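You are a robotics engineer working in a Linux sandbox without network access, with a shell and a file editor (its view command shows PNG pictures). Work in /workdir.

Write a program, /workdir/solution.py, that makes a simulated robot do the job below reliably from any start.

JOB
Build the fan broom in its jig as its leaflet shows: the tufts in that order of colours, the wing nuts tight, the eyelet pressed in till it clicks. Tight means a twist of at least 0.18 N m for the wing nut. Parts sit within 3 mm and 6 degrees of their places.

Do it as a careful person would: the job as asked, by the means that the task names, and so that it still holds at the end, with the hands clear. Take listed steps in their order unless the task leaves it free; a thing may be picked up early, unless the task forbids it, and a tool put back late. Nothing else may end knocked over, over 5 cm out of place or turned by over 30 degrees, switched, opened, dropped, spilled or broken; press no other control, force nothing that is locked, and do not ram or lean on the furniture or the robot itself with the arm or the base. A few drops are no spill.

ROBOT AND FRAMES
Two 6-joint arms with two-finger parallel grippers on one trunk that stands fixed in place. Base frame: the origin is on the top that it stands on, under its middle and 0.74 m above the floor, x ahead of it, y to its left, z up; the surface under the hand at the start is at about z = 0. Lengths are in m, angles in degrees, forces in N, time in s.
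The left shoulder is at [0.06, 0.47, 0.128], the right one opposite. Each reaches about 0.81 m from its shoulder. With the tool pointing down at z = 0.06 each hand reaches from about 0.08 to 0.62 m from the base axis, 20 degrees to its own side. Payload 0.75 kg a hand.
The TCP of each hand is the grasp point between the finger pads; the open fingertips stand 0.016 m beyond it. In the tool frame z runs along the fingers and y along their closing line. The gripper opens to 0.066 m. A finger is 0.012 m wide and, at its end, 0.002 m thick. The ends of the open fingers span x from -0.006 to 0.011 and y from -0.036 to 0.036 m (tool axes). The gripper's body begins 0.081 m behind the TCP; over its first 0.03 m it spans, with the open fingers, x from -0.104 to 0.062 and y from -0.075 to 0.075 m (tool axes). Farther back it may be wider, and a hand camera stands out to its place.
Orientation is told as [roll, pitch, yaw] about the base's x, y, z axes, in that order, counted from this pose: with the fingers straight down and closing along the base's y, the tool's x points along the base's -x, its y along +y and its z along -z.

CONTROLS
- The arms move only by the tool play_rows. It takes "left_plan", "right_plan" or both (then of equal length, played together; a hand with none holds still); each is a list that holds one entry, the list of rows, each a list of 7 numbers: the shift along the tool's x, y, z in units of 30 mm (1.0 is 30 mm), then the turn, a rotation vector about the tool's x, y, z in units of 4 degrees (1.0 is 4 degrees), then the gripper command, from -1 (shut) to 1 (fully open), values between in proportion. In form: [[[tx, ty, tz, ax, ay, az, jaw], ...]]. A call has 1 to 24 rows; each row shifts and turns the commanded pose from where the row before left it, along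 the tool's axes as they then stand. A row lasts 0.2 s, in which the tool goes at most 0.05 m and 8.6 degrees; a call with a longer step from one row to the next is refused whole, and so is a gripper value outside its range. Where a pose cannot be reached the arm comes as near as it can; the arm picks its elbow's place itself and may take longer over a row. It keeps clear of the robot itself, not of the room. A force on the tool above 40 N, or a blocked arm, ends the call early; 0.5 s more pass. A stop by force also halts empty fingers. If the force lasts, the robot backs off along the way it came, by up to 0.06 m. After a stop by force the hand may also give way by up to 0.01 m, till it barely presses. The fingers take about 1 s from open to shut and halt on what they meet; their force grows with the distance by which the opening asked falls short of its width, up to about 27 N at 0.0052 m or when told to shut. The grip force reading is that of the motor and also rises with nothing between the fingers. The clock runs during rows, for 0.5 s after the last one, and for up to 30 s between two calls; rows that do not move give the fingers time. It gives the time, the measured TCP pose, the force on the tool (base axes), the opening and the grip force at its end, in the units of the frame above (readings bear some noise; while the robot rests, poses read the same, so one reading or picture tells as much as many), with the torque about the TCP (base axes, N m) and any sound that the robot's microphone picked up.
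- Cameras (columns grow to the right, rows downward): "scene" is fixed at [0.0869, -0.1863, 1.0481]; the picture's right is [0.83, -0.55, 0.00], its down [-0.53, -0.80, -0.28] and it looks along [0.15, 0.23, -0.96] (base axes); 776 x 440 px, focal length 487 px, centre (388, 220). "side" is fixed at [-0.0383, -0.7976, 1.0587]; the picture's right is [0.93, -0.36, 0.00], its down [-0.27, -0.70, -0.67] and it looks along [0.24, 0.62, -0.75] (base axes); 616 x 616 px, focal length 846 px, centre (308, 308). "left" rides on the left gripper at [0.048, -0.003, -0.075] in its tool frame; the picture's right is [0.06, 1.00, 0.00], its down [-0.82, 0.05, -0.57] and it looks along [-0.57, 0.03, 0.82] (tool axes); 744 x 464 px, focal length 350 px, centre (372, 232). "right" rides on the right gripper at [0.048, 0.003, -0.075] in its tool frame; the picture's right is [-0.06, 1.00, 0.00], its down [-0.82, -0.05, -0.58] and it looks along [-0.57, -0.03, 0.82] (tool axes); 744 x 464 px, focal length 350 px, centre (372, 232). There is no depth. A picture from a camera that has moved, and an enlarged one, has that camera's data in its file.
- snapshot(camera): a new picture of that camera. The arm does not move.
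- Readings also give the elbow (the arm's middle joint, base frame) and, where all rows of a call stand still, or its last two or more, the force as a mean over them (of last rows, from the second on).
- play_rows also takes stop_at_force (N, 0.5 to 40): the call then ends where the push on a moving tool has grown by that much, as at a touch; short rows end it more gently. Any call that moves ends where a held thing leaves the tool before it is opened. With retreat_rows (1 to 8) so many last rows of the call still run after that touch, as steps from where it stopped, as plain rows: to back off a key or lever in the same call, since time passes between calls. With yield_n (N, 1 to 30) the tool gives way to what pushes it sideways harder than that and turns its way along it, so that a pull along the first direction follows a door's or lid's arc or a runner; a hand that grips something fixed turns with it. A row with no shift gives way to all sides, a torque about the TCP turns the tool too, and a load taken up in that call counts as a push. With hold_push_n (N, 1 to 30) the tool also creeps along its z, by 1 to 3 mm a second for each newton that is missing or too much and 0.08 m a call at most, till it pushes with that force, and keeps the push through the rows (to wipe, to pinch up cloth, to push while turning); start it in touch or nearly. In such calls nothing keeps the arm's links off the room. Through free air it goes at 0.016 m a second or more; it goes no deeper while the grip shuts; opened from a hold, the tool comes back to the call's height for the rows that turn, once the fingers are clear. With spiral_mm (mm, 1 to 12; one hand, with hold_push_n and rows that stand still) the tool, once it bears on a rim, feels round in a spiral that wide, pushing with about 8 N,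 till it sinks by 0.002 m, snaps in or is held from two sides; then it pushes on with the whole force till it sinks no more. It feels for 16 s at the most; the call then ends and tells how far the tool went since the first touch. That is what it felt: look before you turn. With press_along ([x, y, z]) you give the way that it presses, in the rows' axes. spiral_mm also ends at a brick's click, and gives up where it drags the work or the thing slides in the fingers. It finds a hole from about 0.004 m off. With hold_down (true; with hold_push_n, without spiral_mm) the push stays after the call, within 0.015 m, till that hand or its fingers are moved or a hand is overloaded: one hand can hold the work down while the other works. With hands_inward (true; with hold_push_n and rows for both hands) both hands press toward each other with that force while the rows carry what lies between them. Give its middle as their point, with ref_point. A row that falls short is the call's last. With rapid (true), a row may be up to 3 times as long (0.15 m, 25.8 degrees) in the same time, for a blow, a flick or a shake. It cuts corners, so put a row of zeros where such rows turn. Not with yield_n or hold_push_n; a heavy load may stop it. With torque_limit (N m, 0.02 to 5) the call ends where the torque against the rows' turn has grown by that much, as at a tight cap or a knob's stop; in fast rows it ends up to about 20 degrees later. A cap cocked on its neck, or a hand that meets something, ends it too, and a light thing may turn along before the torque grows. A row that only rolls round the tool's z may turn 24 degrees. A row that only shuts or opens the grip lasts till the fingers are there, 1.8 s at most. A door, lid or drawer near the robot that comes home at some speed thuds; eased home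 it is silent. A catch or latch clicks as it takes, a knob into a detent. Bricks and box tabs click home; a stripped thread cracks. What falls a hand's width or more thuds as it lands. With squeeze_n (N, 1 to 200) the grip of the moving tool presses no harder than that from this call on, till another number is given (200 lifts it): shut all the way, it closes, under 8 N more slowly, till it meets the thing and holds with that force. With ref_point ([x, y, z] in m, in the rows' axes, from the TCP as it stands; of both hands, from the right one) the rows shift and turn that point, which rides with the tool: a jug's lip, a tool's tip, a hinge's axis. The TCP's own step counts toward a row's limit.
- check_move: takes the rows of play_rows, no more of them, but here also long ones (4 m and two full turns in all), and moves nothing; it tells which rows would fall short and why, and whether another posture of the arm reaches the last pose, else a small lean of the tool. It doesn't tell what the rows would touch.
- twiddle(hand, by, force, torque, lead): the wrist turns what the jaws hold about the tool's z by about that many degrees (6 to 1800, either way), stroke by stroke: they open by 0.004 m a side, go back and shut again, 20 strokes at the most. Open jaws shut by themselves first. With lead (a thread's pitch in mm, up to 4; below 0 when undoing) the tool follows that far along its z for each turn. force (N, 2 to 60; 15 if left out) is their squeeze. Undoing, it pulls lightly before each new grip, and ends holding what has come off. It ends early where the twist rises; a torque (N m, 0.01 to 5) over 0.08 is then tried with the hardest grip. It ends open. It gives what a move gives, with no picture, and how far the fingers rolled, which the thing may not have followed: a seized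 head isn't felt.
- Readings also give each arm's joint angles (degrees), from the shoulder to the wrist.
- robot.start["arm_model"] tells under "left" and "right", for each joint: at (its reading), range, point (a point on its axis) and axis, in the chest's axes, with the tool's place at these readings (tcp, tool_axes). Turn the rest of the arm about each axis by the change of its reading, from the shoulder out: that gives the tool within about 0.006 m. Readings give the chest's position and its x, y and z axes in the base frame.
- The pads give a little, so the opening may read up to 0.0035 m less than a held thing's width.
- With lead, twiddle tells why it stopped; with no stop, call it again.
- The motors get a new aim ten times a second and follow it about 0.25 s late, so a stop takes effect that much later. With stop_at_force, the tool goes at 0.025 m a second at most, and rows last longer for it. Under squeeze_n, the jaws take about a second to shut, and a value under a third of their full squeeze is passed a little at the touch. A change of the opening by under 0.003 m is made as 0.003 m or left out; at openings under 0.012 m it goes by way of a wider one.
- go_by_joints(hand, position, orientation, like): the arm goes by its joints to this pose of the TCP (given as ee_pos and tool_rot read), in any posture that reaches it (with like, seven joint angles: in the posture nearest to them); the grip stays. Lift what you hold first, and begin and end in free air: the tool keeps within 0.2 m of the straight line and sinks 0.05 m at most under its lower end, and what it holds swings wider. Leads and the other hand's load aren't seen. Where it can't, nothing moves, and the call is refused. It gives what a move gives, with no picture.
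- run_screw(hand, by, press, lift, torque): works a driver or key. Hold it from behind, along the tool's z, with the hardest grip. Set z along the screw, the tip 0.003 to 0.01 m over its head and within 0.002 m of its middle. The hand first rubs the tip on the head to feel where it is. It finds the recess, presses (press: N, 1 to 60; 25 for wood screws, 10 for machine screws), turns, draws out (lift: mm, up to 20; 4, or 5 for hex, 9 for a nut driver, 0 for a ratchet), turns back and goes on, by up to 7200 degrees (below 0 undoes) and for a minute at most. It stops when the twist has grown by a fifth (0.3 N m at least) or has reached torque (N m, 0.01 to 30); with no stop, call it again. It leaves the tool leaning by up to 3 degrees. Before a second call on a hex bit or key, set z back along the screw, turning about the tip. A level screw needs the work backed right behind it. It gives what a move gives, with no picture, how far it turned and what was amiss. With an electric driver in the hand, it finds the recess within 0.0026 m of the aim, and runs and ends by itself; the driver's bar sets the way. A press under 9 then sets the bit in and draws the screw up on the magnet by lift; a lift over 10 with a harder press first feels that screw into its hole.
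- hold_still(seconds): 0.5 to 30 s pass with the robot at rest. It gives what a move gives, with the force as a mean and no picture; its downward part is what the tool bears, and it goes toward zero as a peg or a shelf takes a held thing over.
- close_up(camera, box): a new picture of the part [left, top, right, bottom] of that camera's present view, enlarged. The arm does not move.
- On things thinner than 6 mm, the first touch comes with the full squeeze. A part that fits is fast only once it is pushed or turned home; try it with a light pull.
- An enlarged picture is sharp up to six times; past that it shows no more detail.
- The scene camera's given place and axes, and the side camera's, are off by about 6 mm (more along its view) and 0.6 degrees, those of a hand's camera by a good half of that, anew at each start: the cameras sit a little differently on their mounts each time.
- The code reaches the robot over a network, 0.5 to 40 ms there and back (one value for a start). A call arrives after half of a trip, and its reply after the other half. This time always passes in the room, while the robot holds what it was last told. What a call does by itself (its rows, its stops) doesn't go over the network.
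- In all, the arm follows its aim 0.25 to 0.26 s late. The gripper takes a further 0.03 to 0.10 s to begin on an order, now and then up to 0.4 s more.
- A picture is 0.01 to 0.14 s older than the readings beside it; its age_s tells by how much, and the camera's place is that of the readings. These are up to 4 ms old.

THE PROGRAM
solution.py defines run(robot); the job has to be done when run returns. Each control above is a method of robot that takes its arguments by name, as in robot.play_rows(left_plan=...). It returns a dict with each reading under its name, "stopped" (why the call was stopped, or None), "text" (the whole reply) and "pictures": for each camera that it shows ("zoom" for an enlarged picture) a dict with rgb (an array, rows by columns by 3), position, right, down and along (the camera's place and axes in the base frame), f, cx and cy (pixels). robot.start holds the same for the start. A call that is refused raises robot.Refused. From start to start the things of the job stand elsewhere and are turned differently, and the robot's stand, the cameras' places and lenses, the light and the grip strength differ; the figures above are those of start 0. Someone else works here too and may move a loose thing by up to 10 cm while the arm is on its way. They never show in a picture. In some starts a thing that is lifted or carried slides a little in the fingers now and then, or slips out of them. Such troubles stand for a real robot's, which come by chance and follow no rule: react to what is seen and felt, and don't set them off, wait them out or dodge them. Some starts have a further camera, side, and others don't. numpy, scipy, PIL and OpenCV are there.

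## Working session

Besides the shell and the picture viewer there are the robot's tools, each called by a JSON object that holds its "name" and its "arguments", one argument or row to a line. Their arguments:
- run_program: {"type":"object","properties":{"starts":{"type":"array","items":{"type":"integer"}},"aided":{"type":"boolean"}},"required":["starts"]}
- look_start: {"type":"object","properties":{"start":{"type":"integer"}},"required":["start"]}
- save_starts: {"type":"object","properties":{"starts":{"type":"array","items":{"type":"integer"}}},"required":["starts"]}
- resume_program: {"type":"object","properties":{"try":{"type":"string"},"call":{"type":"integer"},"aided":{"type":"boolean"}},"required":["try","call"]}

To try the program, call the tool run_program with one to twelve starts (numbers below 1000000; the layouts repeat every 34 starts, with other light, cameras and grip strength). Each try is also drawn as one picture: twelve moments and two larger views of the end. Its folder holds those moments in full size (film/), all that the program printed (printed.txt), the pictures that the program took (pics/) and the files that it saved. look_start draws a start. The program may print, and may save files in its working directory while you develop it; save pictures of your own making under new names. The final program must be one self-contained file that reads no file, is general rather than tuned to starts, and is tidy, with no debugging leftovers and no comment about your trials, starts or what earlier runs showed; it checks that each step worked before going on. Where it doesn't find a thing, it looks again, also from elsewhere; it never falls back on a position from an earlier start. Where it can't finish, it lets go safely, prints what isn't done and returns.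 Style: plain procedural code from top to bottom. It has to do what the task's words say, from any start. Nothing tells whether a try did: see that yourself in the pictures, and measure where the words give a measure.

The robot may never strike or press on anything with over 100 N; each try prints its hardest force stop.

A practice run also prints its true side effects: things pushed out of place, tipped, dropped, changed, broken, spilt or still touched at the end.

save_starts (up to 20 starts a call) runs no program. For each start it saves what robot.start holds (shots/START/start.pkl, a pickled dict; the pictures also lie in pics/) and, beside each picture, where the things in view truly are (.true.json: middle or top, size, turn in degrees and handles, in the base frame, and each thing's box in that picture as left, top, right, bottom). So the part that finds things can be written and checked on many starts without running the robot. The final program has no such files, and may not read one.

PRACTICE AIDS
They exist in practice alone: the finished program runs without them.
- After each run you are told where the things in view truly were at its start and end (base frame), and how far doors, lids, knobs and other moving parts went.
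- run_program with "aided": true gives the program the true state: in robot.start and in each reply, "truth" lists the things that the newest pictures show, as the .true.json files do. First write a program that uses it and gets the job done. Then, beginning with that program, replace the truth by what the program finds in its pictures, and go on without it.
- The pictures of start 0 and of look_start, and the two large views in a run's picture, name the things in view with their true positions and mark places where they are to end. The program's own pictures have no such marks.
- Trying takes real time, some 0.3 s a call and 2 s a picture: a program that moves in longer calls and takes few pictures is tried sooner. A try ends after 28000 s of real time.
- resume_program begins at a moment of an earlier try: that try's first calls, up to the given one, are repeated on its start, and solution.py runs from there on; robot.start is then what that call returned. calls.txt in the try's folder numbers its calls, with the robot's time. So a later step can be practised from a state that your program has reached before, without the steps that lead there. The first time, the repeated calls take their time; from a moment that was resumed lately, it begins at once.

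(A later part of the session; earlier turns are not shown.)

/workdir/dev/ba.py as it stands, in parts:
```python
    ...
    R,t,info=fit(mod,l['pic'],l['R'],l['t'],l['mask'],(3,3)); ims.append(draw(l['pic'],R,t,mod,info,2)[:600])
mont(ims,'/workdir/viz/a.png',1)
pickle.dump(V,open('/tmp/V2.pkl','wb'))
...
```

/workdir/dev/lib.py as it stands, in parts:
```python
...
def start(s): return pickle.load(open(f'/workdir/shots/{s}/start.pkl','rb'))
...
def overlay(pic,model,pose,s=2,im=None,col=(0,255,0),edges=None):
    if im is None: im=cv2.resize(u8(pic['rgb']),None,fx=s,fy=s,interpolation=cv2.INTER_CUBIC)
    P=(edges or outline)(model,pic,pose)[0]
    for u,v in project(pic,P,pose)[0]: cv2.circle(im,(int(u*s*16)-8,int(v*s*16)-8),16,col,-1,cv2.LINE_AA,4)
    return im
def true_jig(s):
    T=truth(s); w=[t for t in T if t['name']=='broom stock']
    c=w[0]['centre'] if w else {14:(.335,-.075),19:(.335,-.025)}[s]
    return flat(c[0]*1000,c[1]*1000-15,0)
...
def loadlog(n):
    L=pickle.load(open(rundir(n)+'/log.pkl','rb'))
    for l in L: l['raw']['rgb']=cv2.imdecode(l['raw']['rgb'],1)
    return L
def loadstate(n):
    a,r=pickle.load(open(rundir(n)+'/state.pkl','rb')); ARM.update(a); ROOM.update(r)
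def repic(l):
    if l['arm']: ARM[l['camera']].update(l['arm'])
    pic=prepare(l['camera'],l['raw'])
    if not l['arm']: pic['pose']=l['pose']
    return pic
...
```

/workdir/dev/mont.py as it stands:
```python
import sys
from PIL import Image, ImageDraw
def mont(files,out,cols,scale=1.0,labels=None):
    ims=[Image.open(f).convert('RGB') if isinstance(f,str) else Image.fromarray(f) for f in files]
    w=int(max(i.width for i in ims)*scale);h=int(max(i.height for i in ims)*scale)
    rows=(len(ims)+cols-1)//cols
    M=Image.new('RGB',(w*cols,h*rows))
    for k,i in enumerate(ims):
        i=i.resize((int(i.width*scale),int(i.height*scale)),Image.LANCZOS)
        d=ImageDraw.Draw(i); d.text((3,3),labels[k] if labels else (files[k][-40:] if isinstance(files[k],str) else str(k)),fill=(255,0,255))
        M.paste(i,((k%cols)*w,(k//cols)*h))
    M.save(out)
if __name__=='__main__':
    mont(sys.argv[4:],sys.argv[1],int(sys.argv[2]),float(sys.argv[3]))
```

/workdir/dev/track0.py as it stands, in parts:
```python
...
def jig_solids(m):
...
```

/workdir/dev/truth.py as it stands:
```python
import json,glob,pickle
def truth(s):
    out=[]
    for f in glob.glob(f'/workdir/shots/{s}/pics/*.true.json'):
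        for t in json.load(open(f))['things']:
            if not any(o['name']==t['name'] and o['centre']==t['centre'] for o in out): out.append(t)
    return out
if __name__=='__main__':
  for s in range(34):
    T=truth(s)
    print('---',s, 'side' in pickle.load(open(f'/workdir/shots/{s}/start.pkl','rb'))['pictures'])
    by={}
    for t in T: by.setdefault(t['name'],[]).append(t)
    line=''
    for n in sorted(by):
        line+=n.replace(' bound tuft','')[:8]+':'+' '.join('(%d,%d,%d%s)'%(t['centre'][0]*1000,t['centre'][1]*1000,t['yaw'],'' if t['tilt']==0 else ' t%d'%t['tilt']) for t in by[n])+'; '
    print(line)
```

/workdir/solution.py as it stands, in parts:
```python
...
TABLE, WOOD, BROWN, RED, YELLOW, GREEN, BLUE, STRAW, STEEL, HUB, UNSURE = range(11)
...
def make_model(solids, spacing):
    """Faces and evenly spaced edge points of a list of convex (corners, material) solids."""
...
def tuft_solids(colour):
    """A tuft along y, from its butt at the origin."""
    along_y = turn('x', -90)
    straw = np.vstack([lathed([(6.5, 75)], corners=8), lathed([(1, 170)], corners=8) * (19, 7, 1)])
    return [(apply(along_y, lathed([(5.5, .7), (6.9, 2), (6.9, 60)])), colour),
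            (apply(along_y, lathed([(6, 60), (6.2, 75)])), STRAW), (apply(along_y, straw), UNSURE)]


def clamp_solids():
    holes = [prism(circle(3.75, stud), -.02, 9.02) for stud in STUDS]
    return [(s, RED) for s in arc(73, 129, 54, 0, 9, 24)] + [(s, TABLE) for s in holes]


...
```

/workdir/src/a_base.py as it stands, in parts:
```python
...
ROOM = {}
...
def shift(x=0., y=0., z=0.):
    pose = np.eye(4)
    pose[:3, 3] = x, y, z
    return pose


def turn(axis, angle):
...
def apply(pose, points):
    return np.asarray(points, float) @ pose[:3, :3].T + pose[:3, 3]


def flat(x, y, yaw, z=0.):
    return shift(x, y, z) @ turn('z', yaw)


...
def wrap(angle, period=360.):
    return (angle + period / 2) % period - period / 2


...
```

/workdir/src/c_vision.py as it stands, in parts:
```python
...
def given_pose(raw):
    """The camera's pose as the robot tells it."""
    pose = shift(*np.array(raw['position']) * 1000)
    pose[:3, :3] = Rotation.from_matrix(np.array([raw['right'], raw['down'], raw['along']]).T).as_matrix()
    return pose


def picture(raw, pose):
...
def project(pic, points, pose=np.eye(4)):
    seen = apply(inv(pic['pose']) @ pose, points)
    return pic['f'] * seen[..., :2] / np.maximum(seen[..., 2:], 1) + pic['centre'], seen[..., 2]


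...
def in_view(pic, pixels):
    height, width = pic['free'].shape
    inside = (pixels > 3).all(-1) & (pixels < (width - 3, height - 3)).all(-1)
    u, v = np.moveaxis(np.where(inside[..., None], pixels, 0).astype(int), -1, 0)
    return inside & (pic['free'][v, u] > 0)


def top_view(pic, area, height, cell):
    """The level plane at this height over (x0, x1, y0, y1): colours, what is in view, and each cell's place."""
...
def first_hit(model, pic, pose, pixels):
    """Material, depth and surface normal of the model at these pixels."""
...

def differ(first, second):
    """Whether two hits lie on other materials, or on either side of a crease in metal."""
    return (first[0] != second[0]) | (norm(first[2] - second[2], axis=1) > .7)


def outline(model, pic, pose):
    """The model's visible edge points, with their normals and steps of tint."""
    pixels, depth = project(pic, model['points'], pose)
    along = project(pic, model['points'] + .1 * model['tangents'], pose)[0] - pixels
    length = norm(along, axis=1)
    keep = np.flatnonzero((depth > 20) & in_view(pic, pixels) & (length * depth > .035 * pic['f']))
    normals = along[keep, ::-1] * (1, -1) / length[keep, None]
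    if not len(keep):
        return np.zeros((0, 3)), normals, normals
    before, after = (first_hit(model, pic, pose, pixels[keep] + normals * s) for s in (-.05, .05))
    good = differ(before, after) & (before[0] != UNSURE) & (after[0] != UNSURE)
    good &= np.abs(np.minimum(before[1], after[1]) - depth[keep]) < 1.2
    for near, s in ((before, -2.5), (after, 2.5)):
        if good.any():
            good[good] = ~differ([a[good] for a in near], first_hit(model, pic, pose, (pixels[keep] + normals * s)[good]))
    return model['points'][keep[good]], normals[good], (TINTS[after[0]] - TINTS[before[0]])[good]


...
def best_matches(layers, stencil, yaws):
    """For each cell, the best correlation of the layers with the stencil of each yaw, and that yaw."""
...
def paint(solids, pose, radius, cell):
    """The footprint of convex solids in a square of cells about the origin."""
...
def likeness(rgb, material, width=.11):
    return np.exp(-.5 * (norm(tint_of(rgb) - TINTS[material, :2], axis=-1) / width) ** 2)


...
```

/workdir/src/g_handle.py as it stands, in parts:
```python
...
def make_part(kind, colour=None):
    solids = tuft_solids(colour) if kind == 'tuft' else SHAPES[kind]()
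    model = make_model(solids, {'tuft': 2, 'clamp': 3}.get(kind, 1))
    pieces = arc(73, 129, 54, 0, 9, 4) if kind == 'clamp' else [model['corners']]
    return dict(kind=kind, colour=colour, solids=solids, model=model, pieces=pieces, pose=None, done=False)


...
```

{"name": "resume_program", "arguments": {
  "try": "runs/020_start11",
  "call": 123,
  "aided": true
}}

```text
start 11: the program ran to its end; ended at 205 s after 46 calls; force stops 0; side effects: br stock is still touched; br eyelet is still touched; picture: runs/027_start11/film.png
truly, at the start (base frame, m): green bound tuft middle [0.284, 0.243, 0.007], turned -90.0 degrees; red bound tuft middle [0.392, 0.189, 0.007], turned 132.0 degrees; yellow bound tuft middle [0.171, 0.286, 0.007], turned -92.0 degrees; blue bound tuft middle [0.057, 0.175, 0.007], turned 54.0 degrees; yellow bound tuft middle [0.578, 0.338, 0.007], turned 6.0 degrees; red bound tuft middle [0.226, 0.267, 0.007], turned -89.0 degrees; green bound tuft middle [0.187, -0.144, 0.007], turned 93.0 degrees; clamp bar middle [0.271, -0.377, 0.005], turned 177.0 degrees; washer middle [0.46, -0.205, 0.013], turned -90.0 degrees; washer middle [0.463, -0.249, 0.013], turned -93.0 degrees; washer middle [0.462, -0.3, 0.013], turned -94.0 degrees; wing nut middle [0.209, 0.089, 0.007], turned 138.0 degrees; wing nut middle [0.366, -0.279, 0.007], turned 173.0 degrees; wing nut middle [0.12, -0.267, 0.007], turned -101.0 degrees; hanging eyelet middle [0.401, -0.428, 0.011], turned -120.0 degrees; broom stock middle [0.335, -0.125, 0.033], turned -90.0 degrees
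truly, at the end (base frame, m): green bound tuft middle [0.284, 0.243, 0.007], turned -90.0 degrees; red bound tuft middle [0.392, 0.189, 0.007], turned 132.0 degrees; yellow bound tuft middle [0.171, 0.286, 0.007], turned -92.0 degrees; blue bound tuft middle [0.057, 0.175, 0.007], turned 54.0 degrees; yellow bound tuft middle [0.578, 0.338, 0.007], turned 6.0 degrees; red bound tuft middle [0.226, 0.267, 0.007], turned -89.0 degrees; green bound tuft middle [0.187, -0.144, 0.007], turned 93.0 degrees; clamp bar middle [0.335, -0.054, 0.038], turned -90.0 degrees; washer middle [0.348, -0.06, 0.044], turned 169.0 degrees; washer middle [0.463, -0.249, 0.013], turned -93.0 degrees; washer middle [0.462, -0.3, 0.013], turned -94.0 degrees; wing nut middle [0.209, 0.089, 0.007], turned 138.0 degrees; wing nut middle [0.221, -0.503, 0.01], turned 180.0 degrees; wing nut middle [0.12, -0.267, 0.007], turned -101.0 degrees; hanging eyelet middle [0.336, -0.224, 0.029], turned -156.0 degrees; broom stock middle [0.335, -0.124, 0.033], turned -90.0 degrees
st position', 'chest axes', 'truth', 'pictures']
[155 t193 p10] TRUTH [('hangin', [0.336, -0.224, 0.031], -153.0, 1, [0.02, 0.041])]
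[156 t194 p10] desc -12 [  0.64   1.18 -10.55] F [-0.4, -0.4, 8.1] T [-0.19, 0.16, 0.01] w 0.0207 32.4 ['stopped', 'text', 't', 'chest position', 'chest axes', 'truth', 'pictures']
[157 t194 p11] TRUTH [('hangin', [0.336, -0.224, 0.03], -153.0, 1, [0.019, 0.041])]
[158 t195 p11] desc -15 [  0.87   1.39 -10.86] F [-2.6, -1.0, 17.5] T [-0.25, 0.28, 0.03] w 0.0207 33.1 ['stopped', 'text', 't', 'chest position', 'chest axes', 'truth', 'pictures']
[159 t195 p12] TRUTH [('hangin', [0.336, -0.224, 0.03], -154.0, 1, [0.019, 0.04])]
[160 t196 p12] desc -18 [  0.88   1.53 -10.95] F [-4.0, -2.3, 20.6] T [-0.28, 0.33, 0.04] w 0.0207 33.1 ['stopped', 'text', 't', 'chest position', 'chest axes', 'truth', 'pictures']
[161 t196 p13] TRUTH [('hangin', [0.336, -0.224, 0.03], -154.0, 1, [0.019, 0.04])]
[162 t198 p13] desc -21 [  1.02   1.38 -11.56] F [-6.2, -4.8, 26.3] T [-0.29, 0.43, -0.01] w 0.0207 33.0 ['stopped', 'text', 't', 'chest position', 'chest axes', 'truth', 'pictures']
[163 t198 p14] TRUTH [('hangin', [0.336, -0.223, 0.03], -155.0, 1, [0.019, 0.04])]
[164 t200 p14] 10 [  1.02   1.38 -11.36]
[164 t200 p14] ['t: 200.2', 'right_ee_pos: [0.3394, -0.2204, 0.0476]', 'right_tool_rot: [-1.3, 0.3, 44.3]', 'right_contact_force: [-3.8, -4.2, 12.3]', 'right_mean force: [-3.85, -3.93, 13.3]', 'right_ft_torque: [0.16, -0.07, 0.02]', 'right_gripper_width: 0.0207', 'right_finger_force: 33.4']
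[165 t200 p15] TRUTH [('hangin', [0.336, -0.223, 0.03], -155.0, 1, [0.019, 0.04])]
[166 t203 p15] 20 [  1.15   1.39 -11.66]
[166 t203 p15] ['t: 202.8', 'right_ee_pos: [0.3395, -0.2204, 0.0473]', 'right_tool_rot: [-1.3, 0.2, 44.3]', 'right_contact_force: [-4.1, -2.8, 21.8]', 'right_mean force: [-3.89, -3.58, 22.0]', 'right_ft_torque: [-0.21, 0.3, 0.01]', 'right_gripper_width: 0.0203', 'right_finger_force: 32.8']
[167 t203 p16] TRUTH [('hangin', [0.336, -0.223, 0.029], -156.0, 1, [0.019, 0.04])]
[168 t205 p16] 30 [  1.08   1.29 -13.06]
[168 t205 p16] ['t: 205.4', 'right_ee_pos: [0.3394, -0.2205, 0.0459]', 'right_tool_rot: [-1.3, 0.1, 44.4]', 'right_contact_force: [-6.4, -6.2, 33.2]', 'right_mean force: [-7.21, -6.41, 32.17]', 'right_ft_torque: [-0.28, 0.49, 0.01]', 'right_gripper_width: 0.0203', 'right_finger_force: 32.9', 'heard: snap']
[169 t205 p17] TRUTH [('hangin', [0.336, -0.224, 0.029], -156.0, 0, [0.018, 0.039])]
[169 t205 p17] real 58 s, in calls 56 s
```

```bash
cd /workdir; cut -c1-420 runs/027_start11/printed.txt | sed "s/\['t', .*//" | head -42
```

```text
[123 t166 p0] restored from /workdir/runs/020_start11/moments.pkl
[123 t166 p0] choose eyelet (np.float64(0.6416608809772597), 'right') (np.float64(0.0), np.float64(0.0))
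[126 t174 p1] look eyelet 0.78 162 [-0.25 -0.68  0.39 -0.21 -0.16  0.73]
[128 t174 p2] look eyelet 0.76 174 [-0.05  0.12 -0.06  0.03  0.03  0.49]
[129 t176 p2] down [0.12 0.34 0.18]
[131 t178 p2] settled [-0.65 -0.36 -0.61]
[132 t178 p2] shut 20.7 32.9 [-0.61 -0.44 -0.9 ]
[134 t180 p3] in hand 0.87 27 [ 0.12 -0.08  0.17 -0.33  1.1   0.06] sp [0.33 0.12 0.85 1.29 2.05 1.33]
[135 t180 p4] in hand 0.81 122 [ 0.12  0.01 -0.14  0.52 -1.09 -0.52] sp [0.05 0.02 0.1  0.2  0.13 0.48]
[137 t182 p5] in hand 0.81 26 [ 0.13  0.   -0.15 -0.28 -1.44  0.13] sp [0.32 0.13 0.83 1.32 2.16 1.41]
[137 t182 p5] jig 0.81 186 [-0.59  0.23  0.3  -0.02  0.03 -0.03] sp [0.11 0.13 0.28 0.14 0.1  0.05]
[137 t182 p5] miss [ 0.95  1.01  4.25  1.56 -0.09  0.  ]
[147 t189 p6] in hand 0.81 26 [-0.08 -0.03 -0.   -0.2   0.79  0.04] sp [0.33 0.13 0.84 1.34 2.08 1.43]
[147 t189 p6] jig 0.80 175 [-0.39  0.36  0.4  -0.16 -0.15  0.02] sp [0.13 0.15 0.31 0.16 0.1  0.05]
[147 t189 p6] miss [-0.39  0.03 -0.18 -0.64  0.7   0.  ]
[147 t189 p6] CHECKPOINT lined up
[148 t190 p6] desc 0 [1.5  0.03 0.94] F [7.7, 6.4, -1.7] T [-0.14, 0.22, -0.01] w 0.0207 32.9 ['stopped', 'text', 't', 'chest position', 'chest axes', 'truth', 'pictures']
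[149 t190 p7] TRUTH [('hangin', [0.337, -0.225, 0.042], -153.0, 1, [0.031, 0.052])]
[150 t191 p7] desc -3 [ 0.57  0.96 -3.45] F [1.2, 0.3, 3.7] T [-0.22, 0.15, 0.02] w 0.0207 32.5 ['stopped', 'text', 't', 'chest position', 'chest axes', 'truth', 'pictures']
[151 t191 p8] TRUTH [('hangin', [0.336, -0.224, 0.037], -153.0, 1, [0.027, 0.048])]
[152 t192 p8] desc -6 [ 0.77  0.97 -6.25] F [0.8, 0.8, 3.9] T [-0.13, 0.22, -0.06] w 0.0207 33.0 ['stopped', 'text', 't', 'chest position', 'chest axes', 'truth', 'pictures']
[153 t192 p9] TRUTH [('hangin', [0.336, -0.224, 0.034], -153.0, 1, [0.024, 0.045])]
[154 t193 p9] desc -9 [  0.33   0.23 -10.06] F [1.6, 1.7, 3.6] T [-0.17, 0.23, -0.01] w 0.0207 33.3 ['stopped', 'text', 't', 'chest position', 'chest axes', 'truth', 'pictures']
[155 t193 p10] TRUTH [('hangin', [0.336, -0.224, 0.031], -153.0, 1, [0.02, 0.041])]
[156 t194 p10] desc -12 [  0.64   1.18 -10.55] F [-0.4, -0.4, 8.1] T [-0.19, 0.16, 0.01] w 0.0207 32.4 ['stopped', 'text', 't', 'chest position', 'chest axes', 'truth', 'pictures']
[157 t194 p11] TRUTH [('hangin', [0.336, -0.224, 0.03], -153.0, 1, [0.019, 0.041])]
[158 t195 p11] desc -15 [  0.87   1.39 -10.86] F [-2.6, -1.0, 17.5] T [-0.25, 0.28, 0.03] w 0.0207 33.1 ['stopped', 'text', 't', 'chest position', 'chest axes', 'truth', 'pictures']
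[159 t195 p12] TRUTH [('hangin', [0.336, -0.224, 0.03], -154.0, 1, [0.019, 0.04])]
[160 t196 p12] desc -18 [  0.88   1.53 -10.95] F [-4.0, -2.3, 20.6] T [-0.28, 0.33, 0.04] w 0.0207 33.1 ['stopped', 'text', 't', 'chest position', 'chest axes', 'truth', 'pictures']
[161 t196 p13] TRUTH [('hangin', [0.336, -0.224, 0.03], -154.0, 1, [0.019, 0.04])]
[162 t198 p13] desc -21 [  1.02   1.38 -11.56] F [-6.2, -4.8, 26.3] T [-0.29, 0.43, -0.01] w 0.0207 33.0 ['stopped', 'text', 't', 'chest position', 'chest axes', 'truth', 'pictures']
[163 t198 p14] TRUTH [('hangin', [0.336, -0.223, 0.03], -155.0, 1, [0.019, 0.04])]
[164 t200 p14] 10 [  1.02   1.38 -11.36]
[164 t200 p14] ['t: 200.2', 'right_ee_pos: [0.3394, -0.2204, 0.0476]', 'right_tool_rot: [-1.3, 0.3, 44.3]', 'right_contact_force: [-3.8, -4.2, 12.3]', 'right_mean force: [-3.85, -3.93, 13.3]', 'right_ft_torque: [0.16, -0.07, 0.02]', 'right_gripper_width: 0.0207', 'right_finger_force: 33.4']
[165 t200 p15] TRUTH [('hangin', [0.336, -0.223, 0.03], -155.0, 1, [0.019, 0.04])]
[166 t203 p15] 20 [  1.15   1.39 -11.66]
[166 t203 p15] ['t: 202.8', 'right_ee_pos: [0.3395, -0.2204, 0.0473]', 'right_tool_rot: [-1.3, 0.2, 44.3]', 'right_contact_force: [-4.1, -2.8, 21.8]', 'right_mean force: [-3.89, -3.58, 22.0]', 'right_ft_torque: [-0.21, 0.3, 0.01]', 'right_gripper_width: 0.0203', 'right_finger_force: 32.8']
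[167 t203 p16] TRUTH [('hangin', [0.336, -0.223, 0.029], -156.0, 1, [0.019, 0.04])]
[168 t205 p16] 30 [  1.08   1.29 -13.06]
[168 t205 p16] ['t: 205.4', 'right_ee_pos: [0.3394, -0.2205, 0.0459]', 'right_tool_rot: [-1.3, 0.1, 44.4]', 'right_contact_force: [-6.4, -6.2, 33.2]', 'right_mean force: [-7.21, -6.41, 32.17]', 'right_ft_torque: [-0.28, 0.49, 0.01]', 'right_gripper_width: 0.0203', 'right_finger_force: 32.9', 'heard: snap']
[169 t205 p17] TRUTH [('hangin', [0.336, -0.224, 0.029], -156.0, 0, [0.018, 0.039])]
[169 t205 p17] real 58 s, in calls 56 s
```

```bash
cd /workdir
python3 - <<'E'
import sys; sys.path.insert(0,'dev')
from truth import truth
for s in (0,11):
  print({(t['name'],tuple(t['size']),tuple(t['foot_top_z'])) for t in truth(s)})
E
ls runs/027_start11 runs/027_start11/film; cat shots/0/pics/*scene*.true.json | head -c 600; python3 -c "
import json;d=json.load(open('/workdir/shots/0/pics/000_scene.true.json'));print(d.keys())"
```

```text
{('red bound tuft', (0.167, 0.036, 0.014), (0.0, 0.014)), ('green bound tuft', (0.167, 0.036, 0.014), (0.0, 0.014)), ('broom stock', (0.23, 0.21, 0.043), (0.012, 0.055)), ('blue bound tuft', (0.167, 0.036, 0.014), (0.0, 0.014)), ('yellow bound tuft', (0.167, 0.036, 0.014), (0.0, 0.014)), ('wing nut', (0.036, 0.014, 0.02), (0.0, 0.014)), ('clamp bar', (0.086, 0.209, 0.009), (0.0, 0.009)), ('washer', (0.022, 0.022, 0.002), (0.012, 0.015)), ('hanging eyelet', (0.023, 0.023, 0.021), (0.0, 0.021))}
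{('red bound tuft', (0.167, 0.036, 0.014), (0.0, 0.014)), ('green bound tuft', (0.167, 0.036, 0.014), (0.0, 0.014)), ('broom stock', (0.23, 0.21, 0.043), (0.012, 0.055)), ('blue bound tuft', (0.167, 0.036, 0.014), (0.0, 0.014)), ('yellow bound tuft', (0.167, 0.036, 0.014), (0.0, 0.014)), ('wing nut', (0.036, 0.014, 0.02), (0.0, 0.014)), ('clamp bar', (0.086, 0.209, 0.009), (0.0, 0.009)), ('washer', (0.022, 0.022, 0.002), (0.012, 0.015)), ('hanging eyelet', (0.023, 0.023, 0.021), (0.0, 0.021))}
runs/027_start11:
calls.pkl
calls.txt
film
film.png
log.pkl
moments.pkl
pics
printed.txt
solution.py
state.pkl

runs/027_start11/film:
00_166s.png
01_166s.png
02_176s.png
03_176s.png
04_176s.png
05_185s.png
06_185s.png
07_196s.png
08_196s.png
09_196s.png
10_205s.png
11_205s.png
{"time_s": 0.0, "things": [{"name": "green bound tuft", "centre": [0.311, 0.245, 0.007], "size": [0.167, 0.036, 0.014], "yaw": 174.0, "tilt": 0, "foot_top_z": [0.0, 0.014], "box": [326, 120, 395, 158]}, {"name": "red bound tuft", "centre": [0.452, 0.36, 0.007], "size": [0.167, 0.036, 0.014], "yaw": -94.0, "tilt": 0, "foot_top_z": [0.0, 0.014], "box": [362, 45, 403, 103]}, {"name": "yellow bound tuft", "centre": [0.131, 0.218, 0.007], "size": [0.167, 0.036, 0.014], "yaw": 93.0, "tilt": 0, "foot_top_z": [0.0, 0.014], "box": [276, 160, 326, 223]}, {"name": "blue bound tuft", "centre": [0.389, 0.3dict_keys(['time_s', 'things'])
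```

View /workdir/runs/027_start11/film.png

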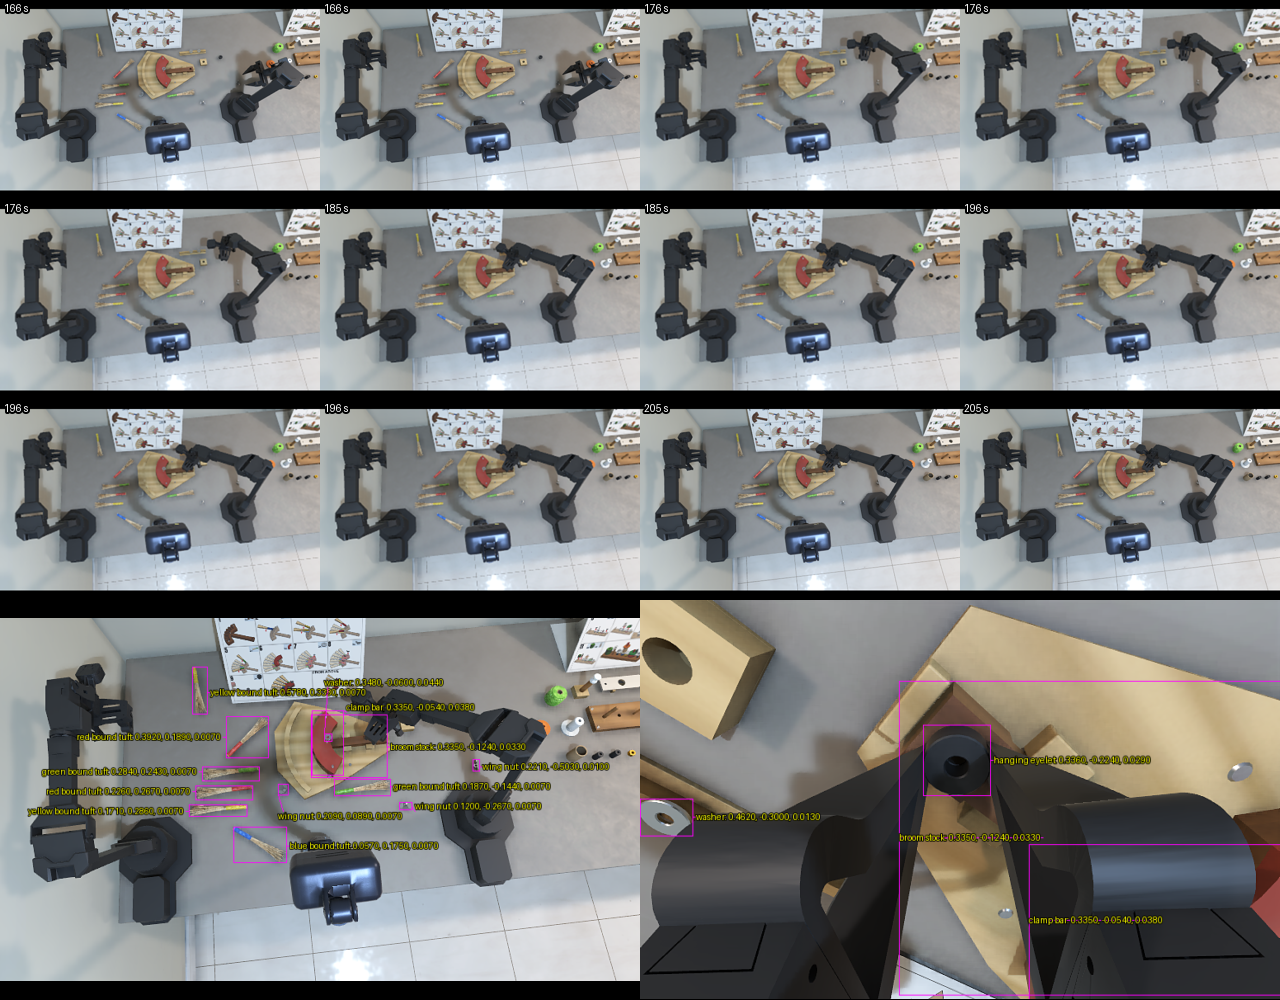

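```bash
cd /workdir; cut -c1-200 runs/013_start8/printed.txt | head -30; cat > /tmp/t.py <<'E'
exec(open('/workdir/dev/lib.py').read())
L=loadlog((13,8)); loadstate((13,8))
for i,l in enumerate(L):
    if i>11: print(i,l['camera'],l['stack'][:3],l['raw']['f'],list(l['note']))
ims=[]
for i in (16,17):
    pic=repic(L[i]); im=overlay(pic,make_model(jig_solids(),2),ROOM['jig'],1); im=overlay(pic,make_part('tuft',BLUE)['model'],ROOM['jig']@shift(0,96,27),1,im,(255,0,0)); ims.append(cv2.resize(im,None,fx=1.1,fy=1.1))
cv2.imwrite('/workdir/viz/a.png',np.hstack(ims)[...,::-1])
E
python3 /tmp/t.py
```

```text
[27 t54 p12] 8 [ 343.35 -135.6     0.56   -0.88    0.04    0.28    0.13   -0.29   -0.42   -1.67   -0.24   -0.21    5.34   -1.84   -4.33]
[27 t54 p12] choose tuft (np.float64(0.9402362655979717), 'left') 0.0
[29 t56 p13] look tuft 0.67 61 [ 2.35  6.56 -1.62 -0.82  1.61  0.44]
[32 t58 p14] look tuft 0.63 57 [ 0.05 -0.59 -1.18 -1.75  0.28  0.18]
[33 t60 p14] down [ 1.92 -0.34  2.37]
[36 t62 p14] settled [-0.18 -0.6   0.38]
[37 t63 p14] shut 12.9 33.0 [-0.09 -0.1   0.18]
[39 t64 p15] in hand 0.83 49 [-1.11  0.28 -0.11  0.11  0.02 -0.1 ] sp [0.42 0.07 0.67 1.49 0.57 0.12]
[41 t67 p16] in hand 0.74 45 [ 0.14 -0.13  0.27  0.11 -0.64 -0.12] sp [0.46 0.08 0.76 1.49 0.63 0.15]
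[41 t67 p16] jig 0.93 167 [-0.53  0.9  -0.29 -0.09 -0.03 -0.  ] sp [0.16 0.12 0.11 0.05 0.06 0.07]
[41 t67 p16] miss [-0.22 -3.6   5.51 -0.64  0.15  0.03]
[51 t74 p17] in hand 0.74 45 [-0.11 -0.01  0.18  0.08 -0.35 -0.03] sp [0.46 0.08 0.76 1.49 0.64 0.15]
[51 t74 p17] jig 0.91 120 [-0.34  1.75 -0.06 -0.14 -0.03 -0.02] sp [0.15 0.36 0.17 0.1  0.05 0.08]
[51 t74 p17] miss [ 0.14 -0.68 -0.99 -0.33  0.14 -0.11]
[52 t76 p17] desc 11.0 [ 0.53 -0.35 -1.7 ] [-0.6, 0.0, 3.4]
[53 t76 p17] desc 7.0 [ 0.64  0.07 -1.  ] [3.2, -6.5, -1.5]
[54 t77 p17] desc 3.0 [ 1.02 -1.5   2.88] [5.0, -8.1, 0.6]
[55 t78 p17] desc 0.5 [-0.02 -1.35  0.57] [3.5, -5.3, 3.0]
[58 t80 p17] at [-1.12 -0.05 -1.5 ]
[59 t80 p18] in hand 0.67 40 [-0.2  -0.02 -0.13 -0.03 -0.19  0.28] sp [0.47 0.08 0.8  1.49 0.67 0.15]
[63 t85 p19] look tuft 0.62 56 [-0.28  2.25 -1.39 -0.52  0.49 -0.07]
[63 t85 p19] TRUTH [('green ', [0.135, 0.081, 0.007], 62.0, 0, [0.0, 0.014]), ('red bo', [0.443, 0.274, 0.007], -90.0, 0, [0.0, 0.014]), ('yellow', [0.15, 0.321, 0.007], 90.0, 0, [0.0, 0.014]), ('blue
[63 t85 p19] choose tuft (np.float64(1.9219231476155236), 'left') 0.0
[64 t88 p19] STOP stopped in row 15 (left hand): the arm was blocked (upper arm on something outside); the commanded pose is now the measured one
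[64 t88 p19] real 63 s, in calls 57 s
Traceback (most recent call last):
12 left ['take', 'take_close', 'look_at_part'] 625.9 []
13 left ['take', 'take_close', 'look_at_part'] 628.9 []
14 left ['take', 'put', 'run'] 350.0 ['held']
15 left ['take', 'line_up', 'put'] 350.0 ['held', 'jig']
16 left ['take', 'line_up', 'put'] 350.0 ['held', 'jig']
17 left ['take', 'put', 'run'] 350.0 ['held']
18 left ['take', 'take_close', 'look_at_part'] 717.3 []
```

View /workdir/viz/a.png

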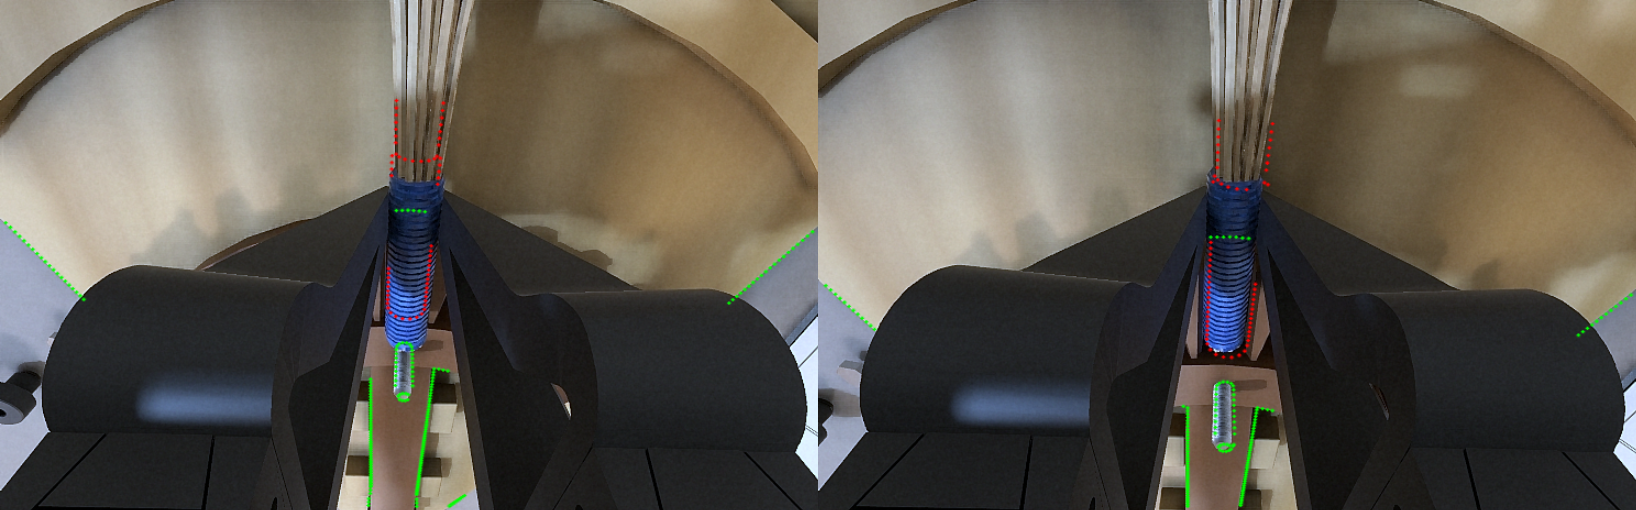

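```bash
cd /workdir; python3 - <<'E'
def sub(f,a,b):
    s=open(f).read(); assert a in s,(f,a); open(f,'w').write(s.replace(a,b))
f='src/c_vision.py'
sub(f,'''def differ(first, second):
    """Whether two hits lie on other materials, or on either side of a crease in metal."""
    return (first[0] != second[0]) | (norm(first[2] - second[2], axis=1) > .7)
''','''def differ(first, second, crease):
    """Whether two hits lie on other materials, or on either side of a crease in metal."""
    return (first[0] != second[0]) | (norm(first[2] - second[2], axis=1) > crease)
''')
sub(f,"""    before, after = (first_hit(model, pic, pose, pixels[keep] + normals * s) for s in (-.05, .05))
    good = differ(before, after) &""","""    crease = .7 if pic['f'] > 7 * depth[keep].mean() else .95
    before, after = (first_hit(model, pic, pose, pixels[keep] + normals * s) for s in (-.05, .05))
    good = differ(before, after, crease) &""")
sub(f,"""            good[good] = ~differ([a[good] for a in near], first_hit(model, pic, pose, (pixels[keep] + normals * s)[good]))
""","""            beside = first_hit(model, pic, pose, (pixels[keep] + normals * s)[good])
            good[good] = ~differ([a[good] for a in near], beside, crease)
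""")
E
cat > /tmp/det.py <<'E'
exec(open('/workdir/dev/lib.py').read())
REST={'nut':[shift(z=7)@turn('x',90)@shift(z=-10),np.eye(4)],'washer':[np.eye(4)],'eyelet':[np.eye(4)]}
def edge_layers(rgb,seen,k):
    light=np.log(cv2.GaussianBlur(rgb,(0,0),.6)+12)
    gy,gx=np.gradient(light,axis=(0,1))
    field=((gx+1j*gy)**2).sum(2)
    return field/(np.abs(field)+k*k)*cv2.erode(seen.astype(np.uint8),np.ones((3,3)))
def match(pic,model,poses,height,radius,k=.04):
    x,y=poses[0][:2,3]; R=radius+28
    rgb,seen,places=top_view(pic,(x-R,x+R+.5,y-R,y+R+.5),height,1)
    field=edge_layers(rgb,seen,k); eye=pic['pose'][:3,3]
    blank=dict(pic,free=np.ones_like(pic['free']))
    best=np.zeros((2*radius+1,)*2); which=best.astype(int)
    for i,pose in enumerate(poses):
        points,normals,_=outline(model,blank,pose)
        if len(points)<10: continue
        px=project(pic,points,pose)[0]
        def down(px):
            rays=np.c_[(px-pic['centre'])/pic['f'],np.ones(len(px))]@pic['pose'][:3,:3].T
            return (eye+rays*((height-eye[2])/rays[:,2:]))[:,:2]@(1,1j)
        c=down(px); t=down(px+normals[:,::-1]*(1,-1))-c
        c=c-x-1j*y; w=-np.conj(t/abs(t))**2
        u,v=(np.clip(np.round(a),-28,28).astype(int)+28 for a in(c.real,c.imag))
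        score=sum((field[b:b+2*radius+1,a:a+2*radius+1]*ww).real for a,b,ww in zip(u,v,w))/len(w)
        which[score>best]=i; best=np.maximum(best,score)
    return best,which
if __name__=='__main__':
  P={k:make_part(k) for k in REST}
  for s in (2,15,20,24):
    L=loadlog((12,s)); loadstate((12,s)); T=truth(s)
    J=ROOM['jig']@inv(true_jig(s))
    for i,l in enumerate(L):
        if l['tag']!='sweep': continue
        pic=repic(l)
        for t in T:
            k=t['name'].split()[-1]
            if k not in REST or t['centre'][1]<-.56: continue
            c=apply(J,np.array(t['centre'])*1000); px,d=project(pic,c)
            if not in_view(pic,px[None])[0] or norm(c[:2]-pic['pose'][:2,3])>.9*pic['pose'][2,3]: continue
            fl=12 if k=='washer' else 0; t0=time.time()
            poses=[flat(c[0],c[1],a,fl)@REST[k][0] for a in (range(0,360,10) if k=='nut' else [0])]
            b,w=match(pic,P[k]['model'],poses,c[2],50)
            j=np.unravel_index(b.argmax(),b.shape); near=b[40:61,40:61].max(); bb=b.copy(); bb[35:66,35:66]=0
            print(s,i,k,'d%.0f near %.2f far %.2f'%(d,near,bb.max()),np.array(j[::-1])-50,wrap(w[j]*10-t['yaw']) if k=='nut' else '','%.2fs'%(time.time()-t0))
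E
python3 /tmp/det.py
```

```text
2 17 nut d368 near 0.63 far 0.44 [-4  2] 0.0 0.39s
2 22 washer d303 near 0.81 far 0.30 [-3 -5]  0.01s
2 22 washer d306 near 0.80 far 0.79 [-3 -4]  0.01s
2 23 washer d350 near 0.78 far 0.36 [-1 -3]  0.01s
2 23 washer d343 near 0.83 far 0.55 [-1 -3]  0.01s
2 23 washer d336 near 0.88 far 0.46 [-2 -3]  0.01s
2 24 washer d419 near 0.79 far 0.43 [-2 -3]  0.01s
2 24 washer d407 near 0.83 far 0.43 [-2 -3]  0.01s
2 24 eyelet d396 near 0.84 far 0.40 [-2 -2]  0.02s
2 25 washer d400 near 0.78 far 0.39 [-1 -2]  0.01s
2 25 washer d387 near 0.75 far 0.42 [-1 -2]  0.01s
2 25 washer d374 near 0.87 far 0.43 [-1 -2]  0.01s
2 25 nut d424 near 0.59 far 0.46 [-2 -2] 0.0 0.38s
2 25 eyelet d369 near 0.79 far 0.50 [ 0 -2]  0.01s
2 26 washer d379 near 0.55 far 0.32 [-2  0]  0.01s
2 26 washer d366 near 0.78 far 0.33 [-2 -1]  0.01s
2 26 washer d354 near 0.80 far 0.34 [-2  0]  0.01s
2 26 nut d397 near 0.64 far 0.33 [-1  1] 2.0 0.38s
2 26 nut d419 near 0.66 far 0.36 [-1 -1] -5.0 0.39s
2 26 eyelet d353 near 0.71 far 0.35 [-1  0]  0.02s
2 27 nut d378 near 0.68 far 0.44 [-1  1] 2.0 0.37s
2 27 nut d374 near 0.50 far 0.31 [ 0 -1] 5.0 0.37s
2 28 nut d407 near 0.61 far 0.35 [-1  2] 2.0 0.39s
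2 28 nut d418 near 0.49 far 0.31 [-1  1] -5.0 0.39s
15 19 nut d424 near 0.51 far 0.47 [-7 -3] 126.0 0.41s
15 22 washer d310 near 0.66 far 0.37 [-3 -4]  0.01s
15 22 washer d312 near 0.78 far 0.35 [-5 -3]  0.01s
15 23 washer d358 near 0.69 far 0.33 [-4 -3]  0.01s
15 23 washer d351 near 0.83 far 0.71 [-3 -3]  0.01s
15 23 washer d343 near 0.84 far 0.37 [-4 -3]  0.01s
15 23 nut d373 near 0.50 far 0.38 [-4 -3] -4.0 0.41s
15 23 eyelet d312 near 0.96 far 0.36 [-4 -2]  0.01s
15 24 washer d427 near 0.77 far 0.70 [-5 -4]  0.01s
15 24 washer d414 near 0.75 far 0.40 [-5 -3]  0.01s
15 24 eyelet d392 near 0.94 far 0.14 [-6 -2]  0.02s
15 25 washer d400 near 0.76 far 0.35 [-3 -3]  0.01s
15 25 washer d389 near 0.81 far 0.75 [-3 -3]  0.01s
15 25 washer d375 near 0.86 far 0.35 [-4 -2]  0.01s
15 25 nut d423 near 0.44 far 0.42 [-3 -3] 6.0 0.42s
15 25 eyelet d357 near 0.95 far 0.32 [-4 -2]  0.01s
15 26 nut d407 near 0.61 far 0.37 [-3  1] -4.0 0.41s
15 26 nut d357 near 0.53 far 0.24 [-1  1] -6.0 0.39s
15 26 nut d342 near 0.56 far 0.37 [-1  0] -4.0 0.40s
15 27 washer d383 near 0.56 far 0.28 [-4 -2]  0.01s
15 27 washer d372 near 0.71 far 0.57 [-4 -2]  0.01s
15 27 washer d359 near 0.80 far 0.31 [-4 -1]  0.01s
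15 27 nut d383 near 0.75 far 0.36 [-3  1] 4.0 0.37s
15 27 eyelet d342 near 0.75 far 0.30 [-5 -1]  0.02s
15 28 nut d394 near 0.54 far 0.39 [-3  4] 4.0 0.38s
15 29 nut d416 near 0.57 far 0.40 [-4  5] 4.0 0.38s
20 12 nut d356 near 0.61 far 0.31 [-3 -3] 6.0 0.40s
20 16 nut d367 near 0.65 far 0.34 [ 0 -3] -4.0 0.36s
20 16 nut d353 near 0.68 far 0.47 [-1 -3] -1.0 0.36s
20 17 nut d401 near 0.42 far 0.41 [-10   3] 16.0 0.38s
20 18 nut d427 near 0.46 far 0.43 [-11  -8] 96.0 0.39s
20 23 washer d401 near 0.58 far 0.34 [3 0]  0.01s
20 23 washer d399 near 0.79 far 0.37 [ 4 -1]  0.01s
20 23 washer d398 near 0.83 far 0.35 [ 4 -1]  0.01s
20 23 nut d358 near 0.79 far 0.29 [ 3 -1] -1.0 0.37s
20 23 eyelet d323 near 0.93 far 0.38 [ 3 -1]  0.02s
20 25 washer d399 near 0.76 far 0.35 [4 2]  0.01s
20 25 washer d386 near 0.82 far 0.32 [4 1]  0.01s
20 25 washer d373 near 0.85 far 0.30 [4 1]  0.01s
20 25 nut d378 near 0.73 far 0.38 [4 1] -1.0 0.38s
20 26 washer d353 near 0.70 far 0.48 [ 3 -1]  0.01s
20 26 nut d366 near 0.78 far 0.26 [ 2 -1] -1.0 0.37s
20 27 washer d423 near 0.84 far 0.39 [-1 -1]  0.01s
20 27 washer d429 near 0.92 far 0.42 [ 0 -2]  0.01s
20 27 nut d333 near 0.64 far 0.27 [-2 -2] -1.0 0.38s
20 27 eyelet d351 near 0.81 far 0.20 [-1 -3]  0.02s
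20 28 nut d418 near 0.35 far 0.42 [-23  48] -81.0 0.39s
20 28 eyelet d414 near 0.95 far 0.16 [ 0 -5]  0.02s
24 16 nut d435 near 0.70 far 0.40 [0 1] -1.0 0.39s
24 17 washer d379 near 0.31 far 0.33 [-4 20]  0.01s
24 17 nut d427 near 0.51 far 0.43 [-1  0] -11.0 0.39s
24 17 nut d411 near 0.66 far 0.49 [0 0] -1.0 0.40s
24 17 eyelet d342 near 0.65 far 0.44 [ 1 -2]  0.02s
24 18 eyelet d430 near 0.78 far 0.38 [ 2 -2]  0.02s
24 22 washer d309 near 0.69 far 0.26 [-2 -1]  0.01s
24 22 washer d312 near 0.82 far 0.34 [-2  0]  0.01s
24 23 washer d426 near 0.69 far 0.55 [-2 -1]  0.01s
24 23 washer d412 near 0.75 far 0.36 [-2 -1]  0.01s
24 24 washer d408 near 0.72 far 0.55 [-1 -1]  0.01s
24 24 washer d396 near 0.75 far 0.68 [ 0 -1]  0.01s
24 24 washer d382 near 0.82 far 0.37 [-1 -1]  0.01s
24 25 washer d386 near 0.51 far 0.55 [ -1 -50]  0.01s
24 25 washer d375 near 0.70 far 0.51 [-2  0]  0.01s
24 25 washer d361 near 0.78 far 0.33 [-2  0]  0.01s
24 25 nut d430 near 0.58 far 0.29 [-3  0] -1.0 0.40s
24 25 nut d442 near 0.48 far 0.32 [  6 -10] -21.0 0.39s
24 25 nut d420 near 0.48 far 0.38 [-3  0] -2.0 0.39s
24 28 washer d330 near 0.82 far 0.37 [0 1]  0.01s
24 28 washer d343 near 0.87 far 0.37 [-1  0]  0.01s
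24 29 nut d397 near 0.39 far 0.27 [-2  2] -1.0 0.40s
24 29 nut d387 near 0.47 far 0.22 [-2  1] -2.0 0.38s
```

```bash
cd /workdir; cat > /tmp/det2.py <<'E'
exec(open('/workdir/dev/lib.py').read())
def spot_coloured(pic,solids,colour,rest,area,yaws,cell=2.5):
    rgb,seen,places=top_view(pic,area,7,cell)
    like=likeness(rgb,colour,.17)*seen
    coloured=[c for c,m in solids if m==colour]; R=norm(apply(rest,np.vstack(coloured))[:,:2],axis=1).max()+14
    def stencil(yaw):
        inner=paint(coloured,turn('z',yaw)@rest,R,cell); around=cv2.dilate(inner,np.ones((9,9)))-cv2.dilate(inner,np.ones((3,3))); inner=cv2.erode(inner,np.ones((2,2)))
        return [inner/inner.sum()-around/around.sum()]
    s,y=best_matches([like],stencil,yaws); out=[]
    while s.max()>.25 and len(out)<6:
        j=np.unravel_index(s.argmax(),s.shape); out.append((s[j],flat(*places[j][:2],y[j])@rest)); s[norm(places-places[j],axis=2)<R*.7]=0
    return out
C=dict(red=RED,yellow=YELLOW,green=GREEN,blue=BLUE)
T0=time.time(); good={};bad={}
for s in range(34):
    st=start(s); T=truth(s)
    for cam in ('scene','side'):
        if cam not in st['pictures']: continue
        raw=st['pictures'][cam]; pic=picture(raw,given_pose(raw)); J=true_jig(s)
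        for name in ('red','yellow','green','blue','clamp'):
            if name=='clamp': out=spot_coloured(pic,clamp_solids(),RED,shift(0,-101),(-50,720,-590,620),range(0,360,6)); mid=(0,86,0)
            else: out=spot_coloured(pic,tuft_solids(C[name]),C[name],shift(0,-30,7),(-50,720,-590,620),range(0,180,6)); mid=(0,30,0)
            tt=[np.array(t['centre'][:2])*1000+(0 if name=='clamp' else 53.5*np.array([np.cos(np.radians(t['yaw'])),np.sin(np.radians(t['yaw']))])) for t in T if t['name'].startswith(name)]
            for sc,p in out:
                d=min([norm(apply(p,mid)[:2]-c) for c in tt]+[999])
                (good if d<28 else bad).setdefault(name,[]).append((round(float(sc),2),s,cam[:2],*apply(inv(J)@p,mid)[:2].round().astype(int).tolist()))
print(time.time()-T0)
for n in good: print(n,len(good[n]),np.percentile([g[0] for g in good[n]],[2,10,25,50,90]),'bad',len(bad.get(n,[])),sorted(bad.get(n,[]))[::-1][:7])
E
python3 /tmp/det2.py
```

```text
102.51513862609863
red 110 [0.48 0.55 0.64 0.7  0.8 ] bad 294 [(0.82, 21, 'si', -65, 370), (0.81, 21, 'si', 115, 395), (0.81, 0, 'sc', -18, -278), (0.72, 5, 'sc', -127, -108), (0.72, 0, 'sc', -165, -253), (0.71, 28, 'sc', -35, -280), (0.69, 8, 'sc', -92, -353)]
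yellow 139 [0.26 0.27 0.34 0.61 0.74] bad 75 [(0.42, 3, 'sc', 225, 430), (0.34, 28, 'si', 130, 555), (0.34, 16, 'si', -110, 412), (0.33, 9, 'si', 175, 390), (0.32, 22, 'si', -275, 230), (0.32, 15, 'si', -250, 392), (0.32, 4, 'si', -310, 372)]
green 183 [0.26 0.28 0.31 0.69 0.8 ] bad 151 [(0.87, 21, 'si', -25, 298), (0.79, 21, 'si', 25, 412), (0.46, 9, 'sc', 15, 400), (0.37, 17, 'sc', 10, 278), (0.35, 23, 'si', 0, 368), (0.34, 10, 'sc', -110, 360), (0.33, 33, 'si', -55, 363)]
blue 82 [0.26 0.29 0.32 0.75 0.84] bad 75 [(0.72, 16, 'si', 62, 388), (0.35, 32, 'sc', 60, 258), (0.33, 25, 'sc', 62, 430), (0.33, 14, 'sc', 305, 395), (0.32, 31, 'sc', 38, 382), (0.32, 30, 'sc', 70, 395), (0.32, 26, 'si', 52, 402)]
clamp 64 [0.28 0.39 0.65 0.86 0.93] bad 106 [(0.63, 6, 'sc', 2, -348), (0.45, 24, 'si', -160, -292), (0.44, 11, 'si', -90, -304), (0.44, 10, 'si', -64, -272), (0.43, 32, 'sc', 25, -428), (0.43, 23, 'sc', 192, -336), (0.43, 18, 'si', -5, -366)]
```

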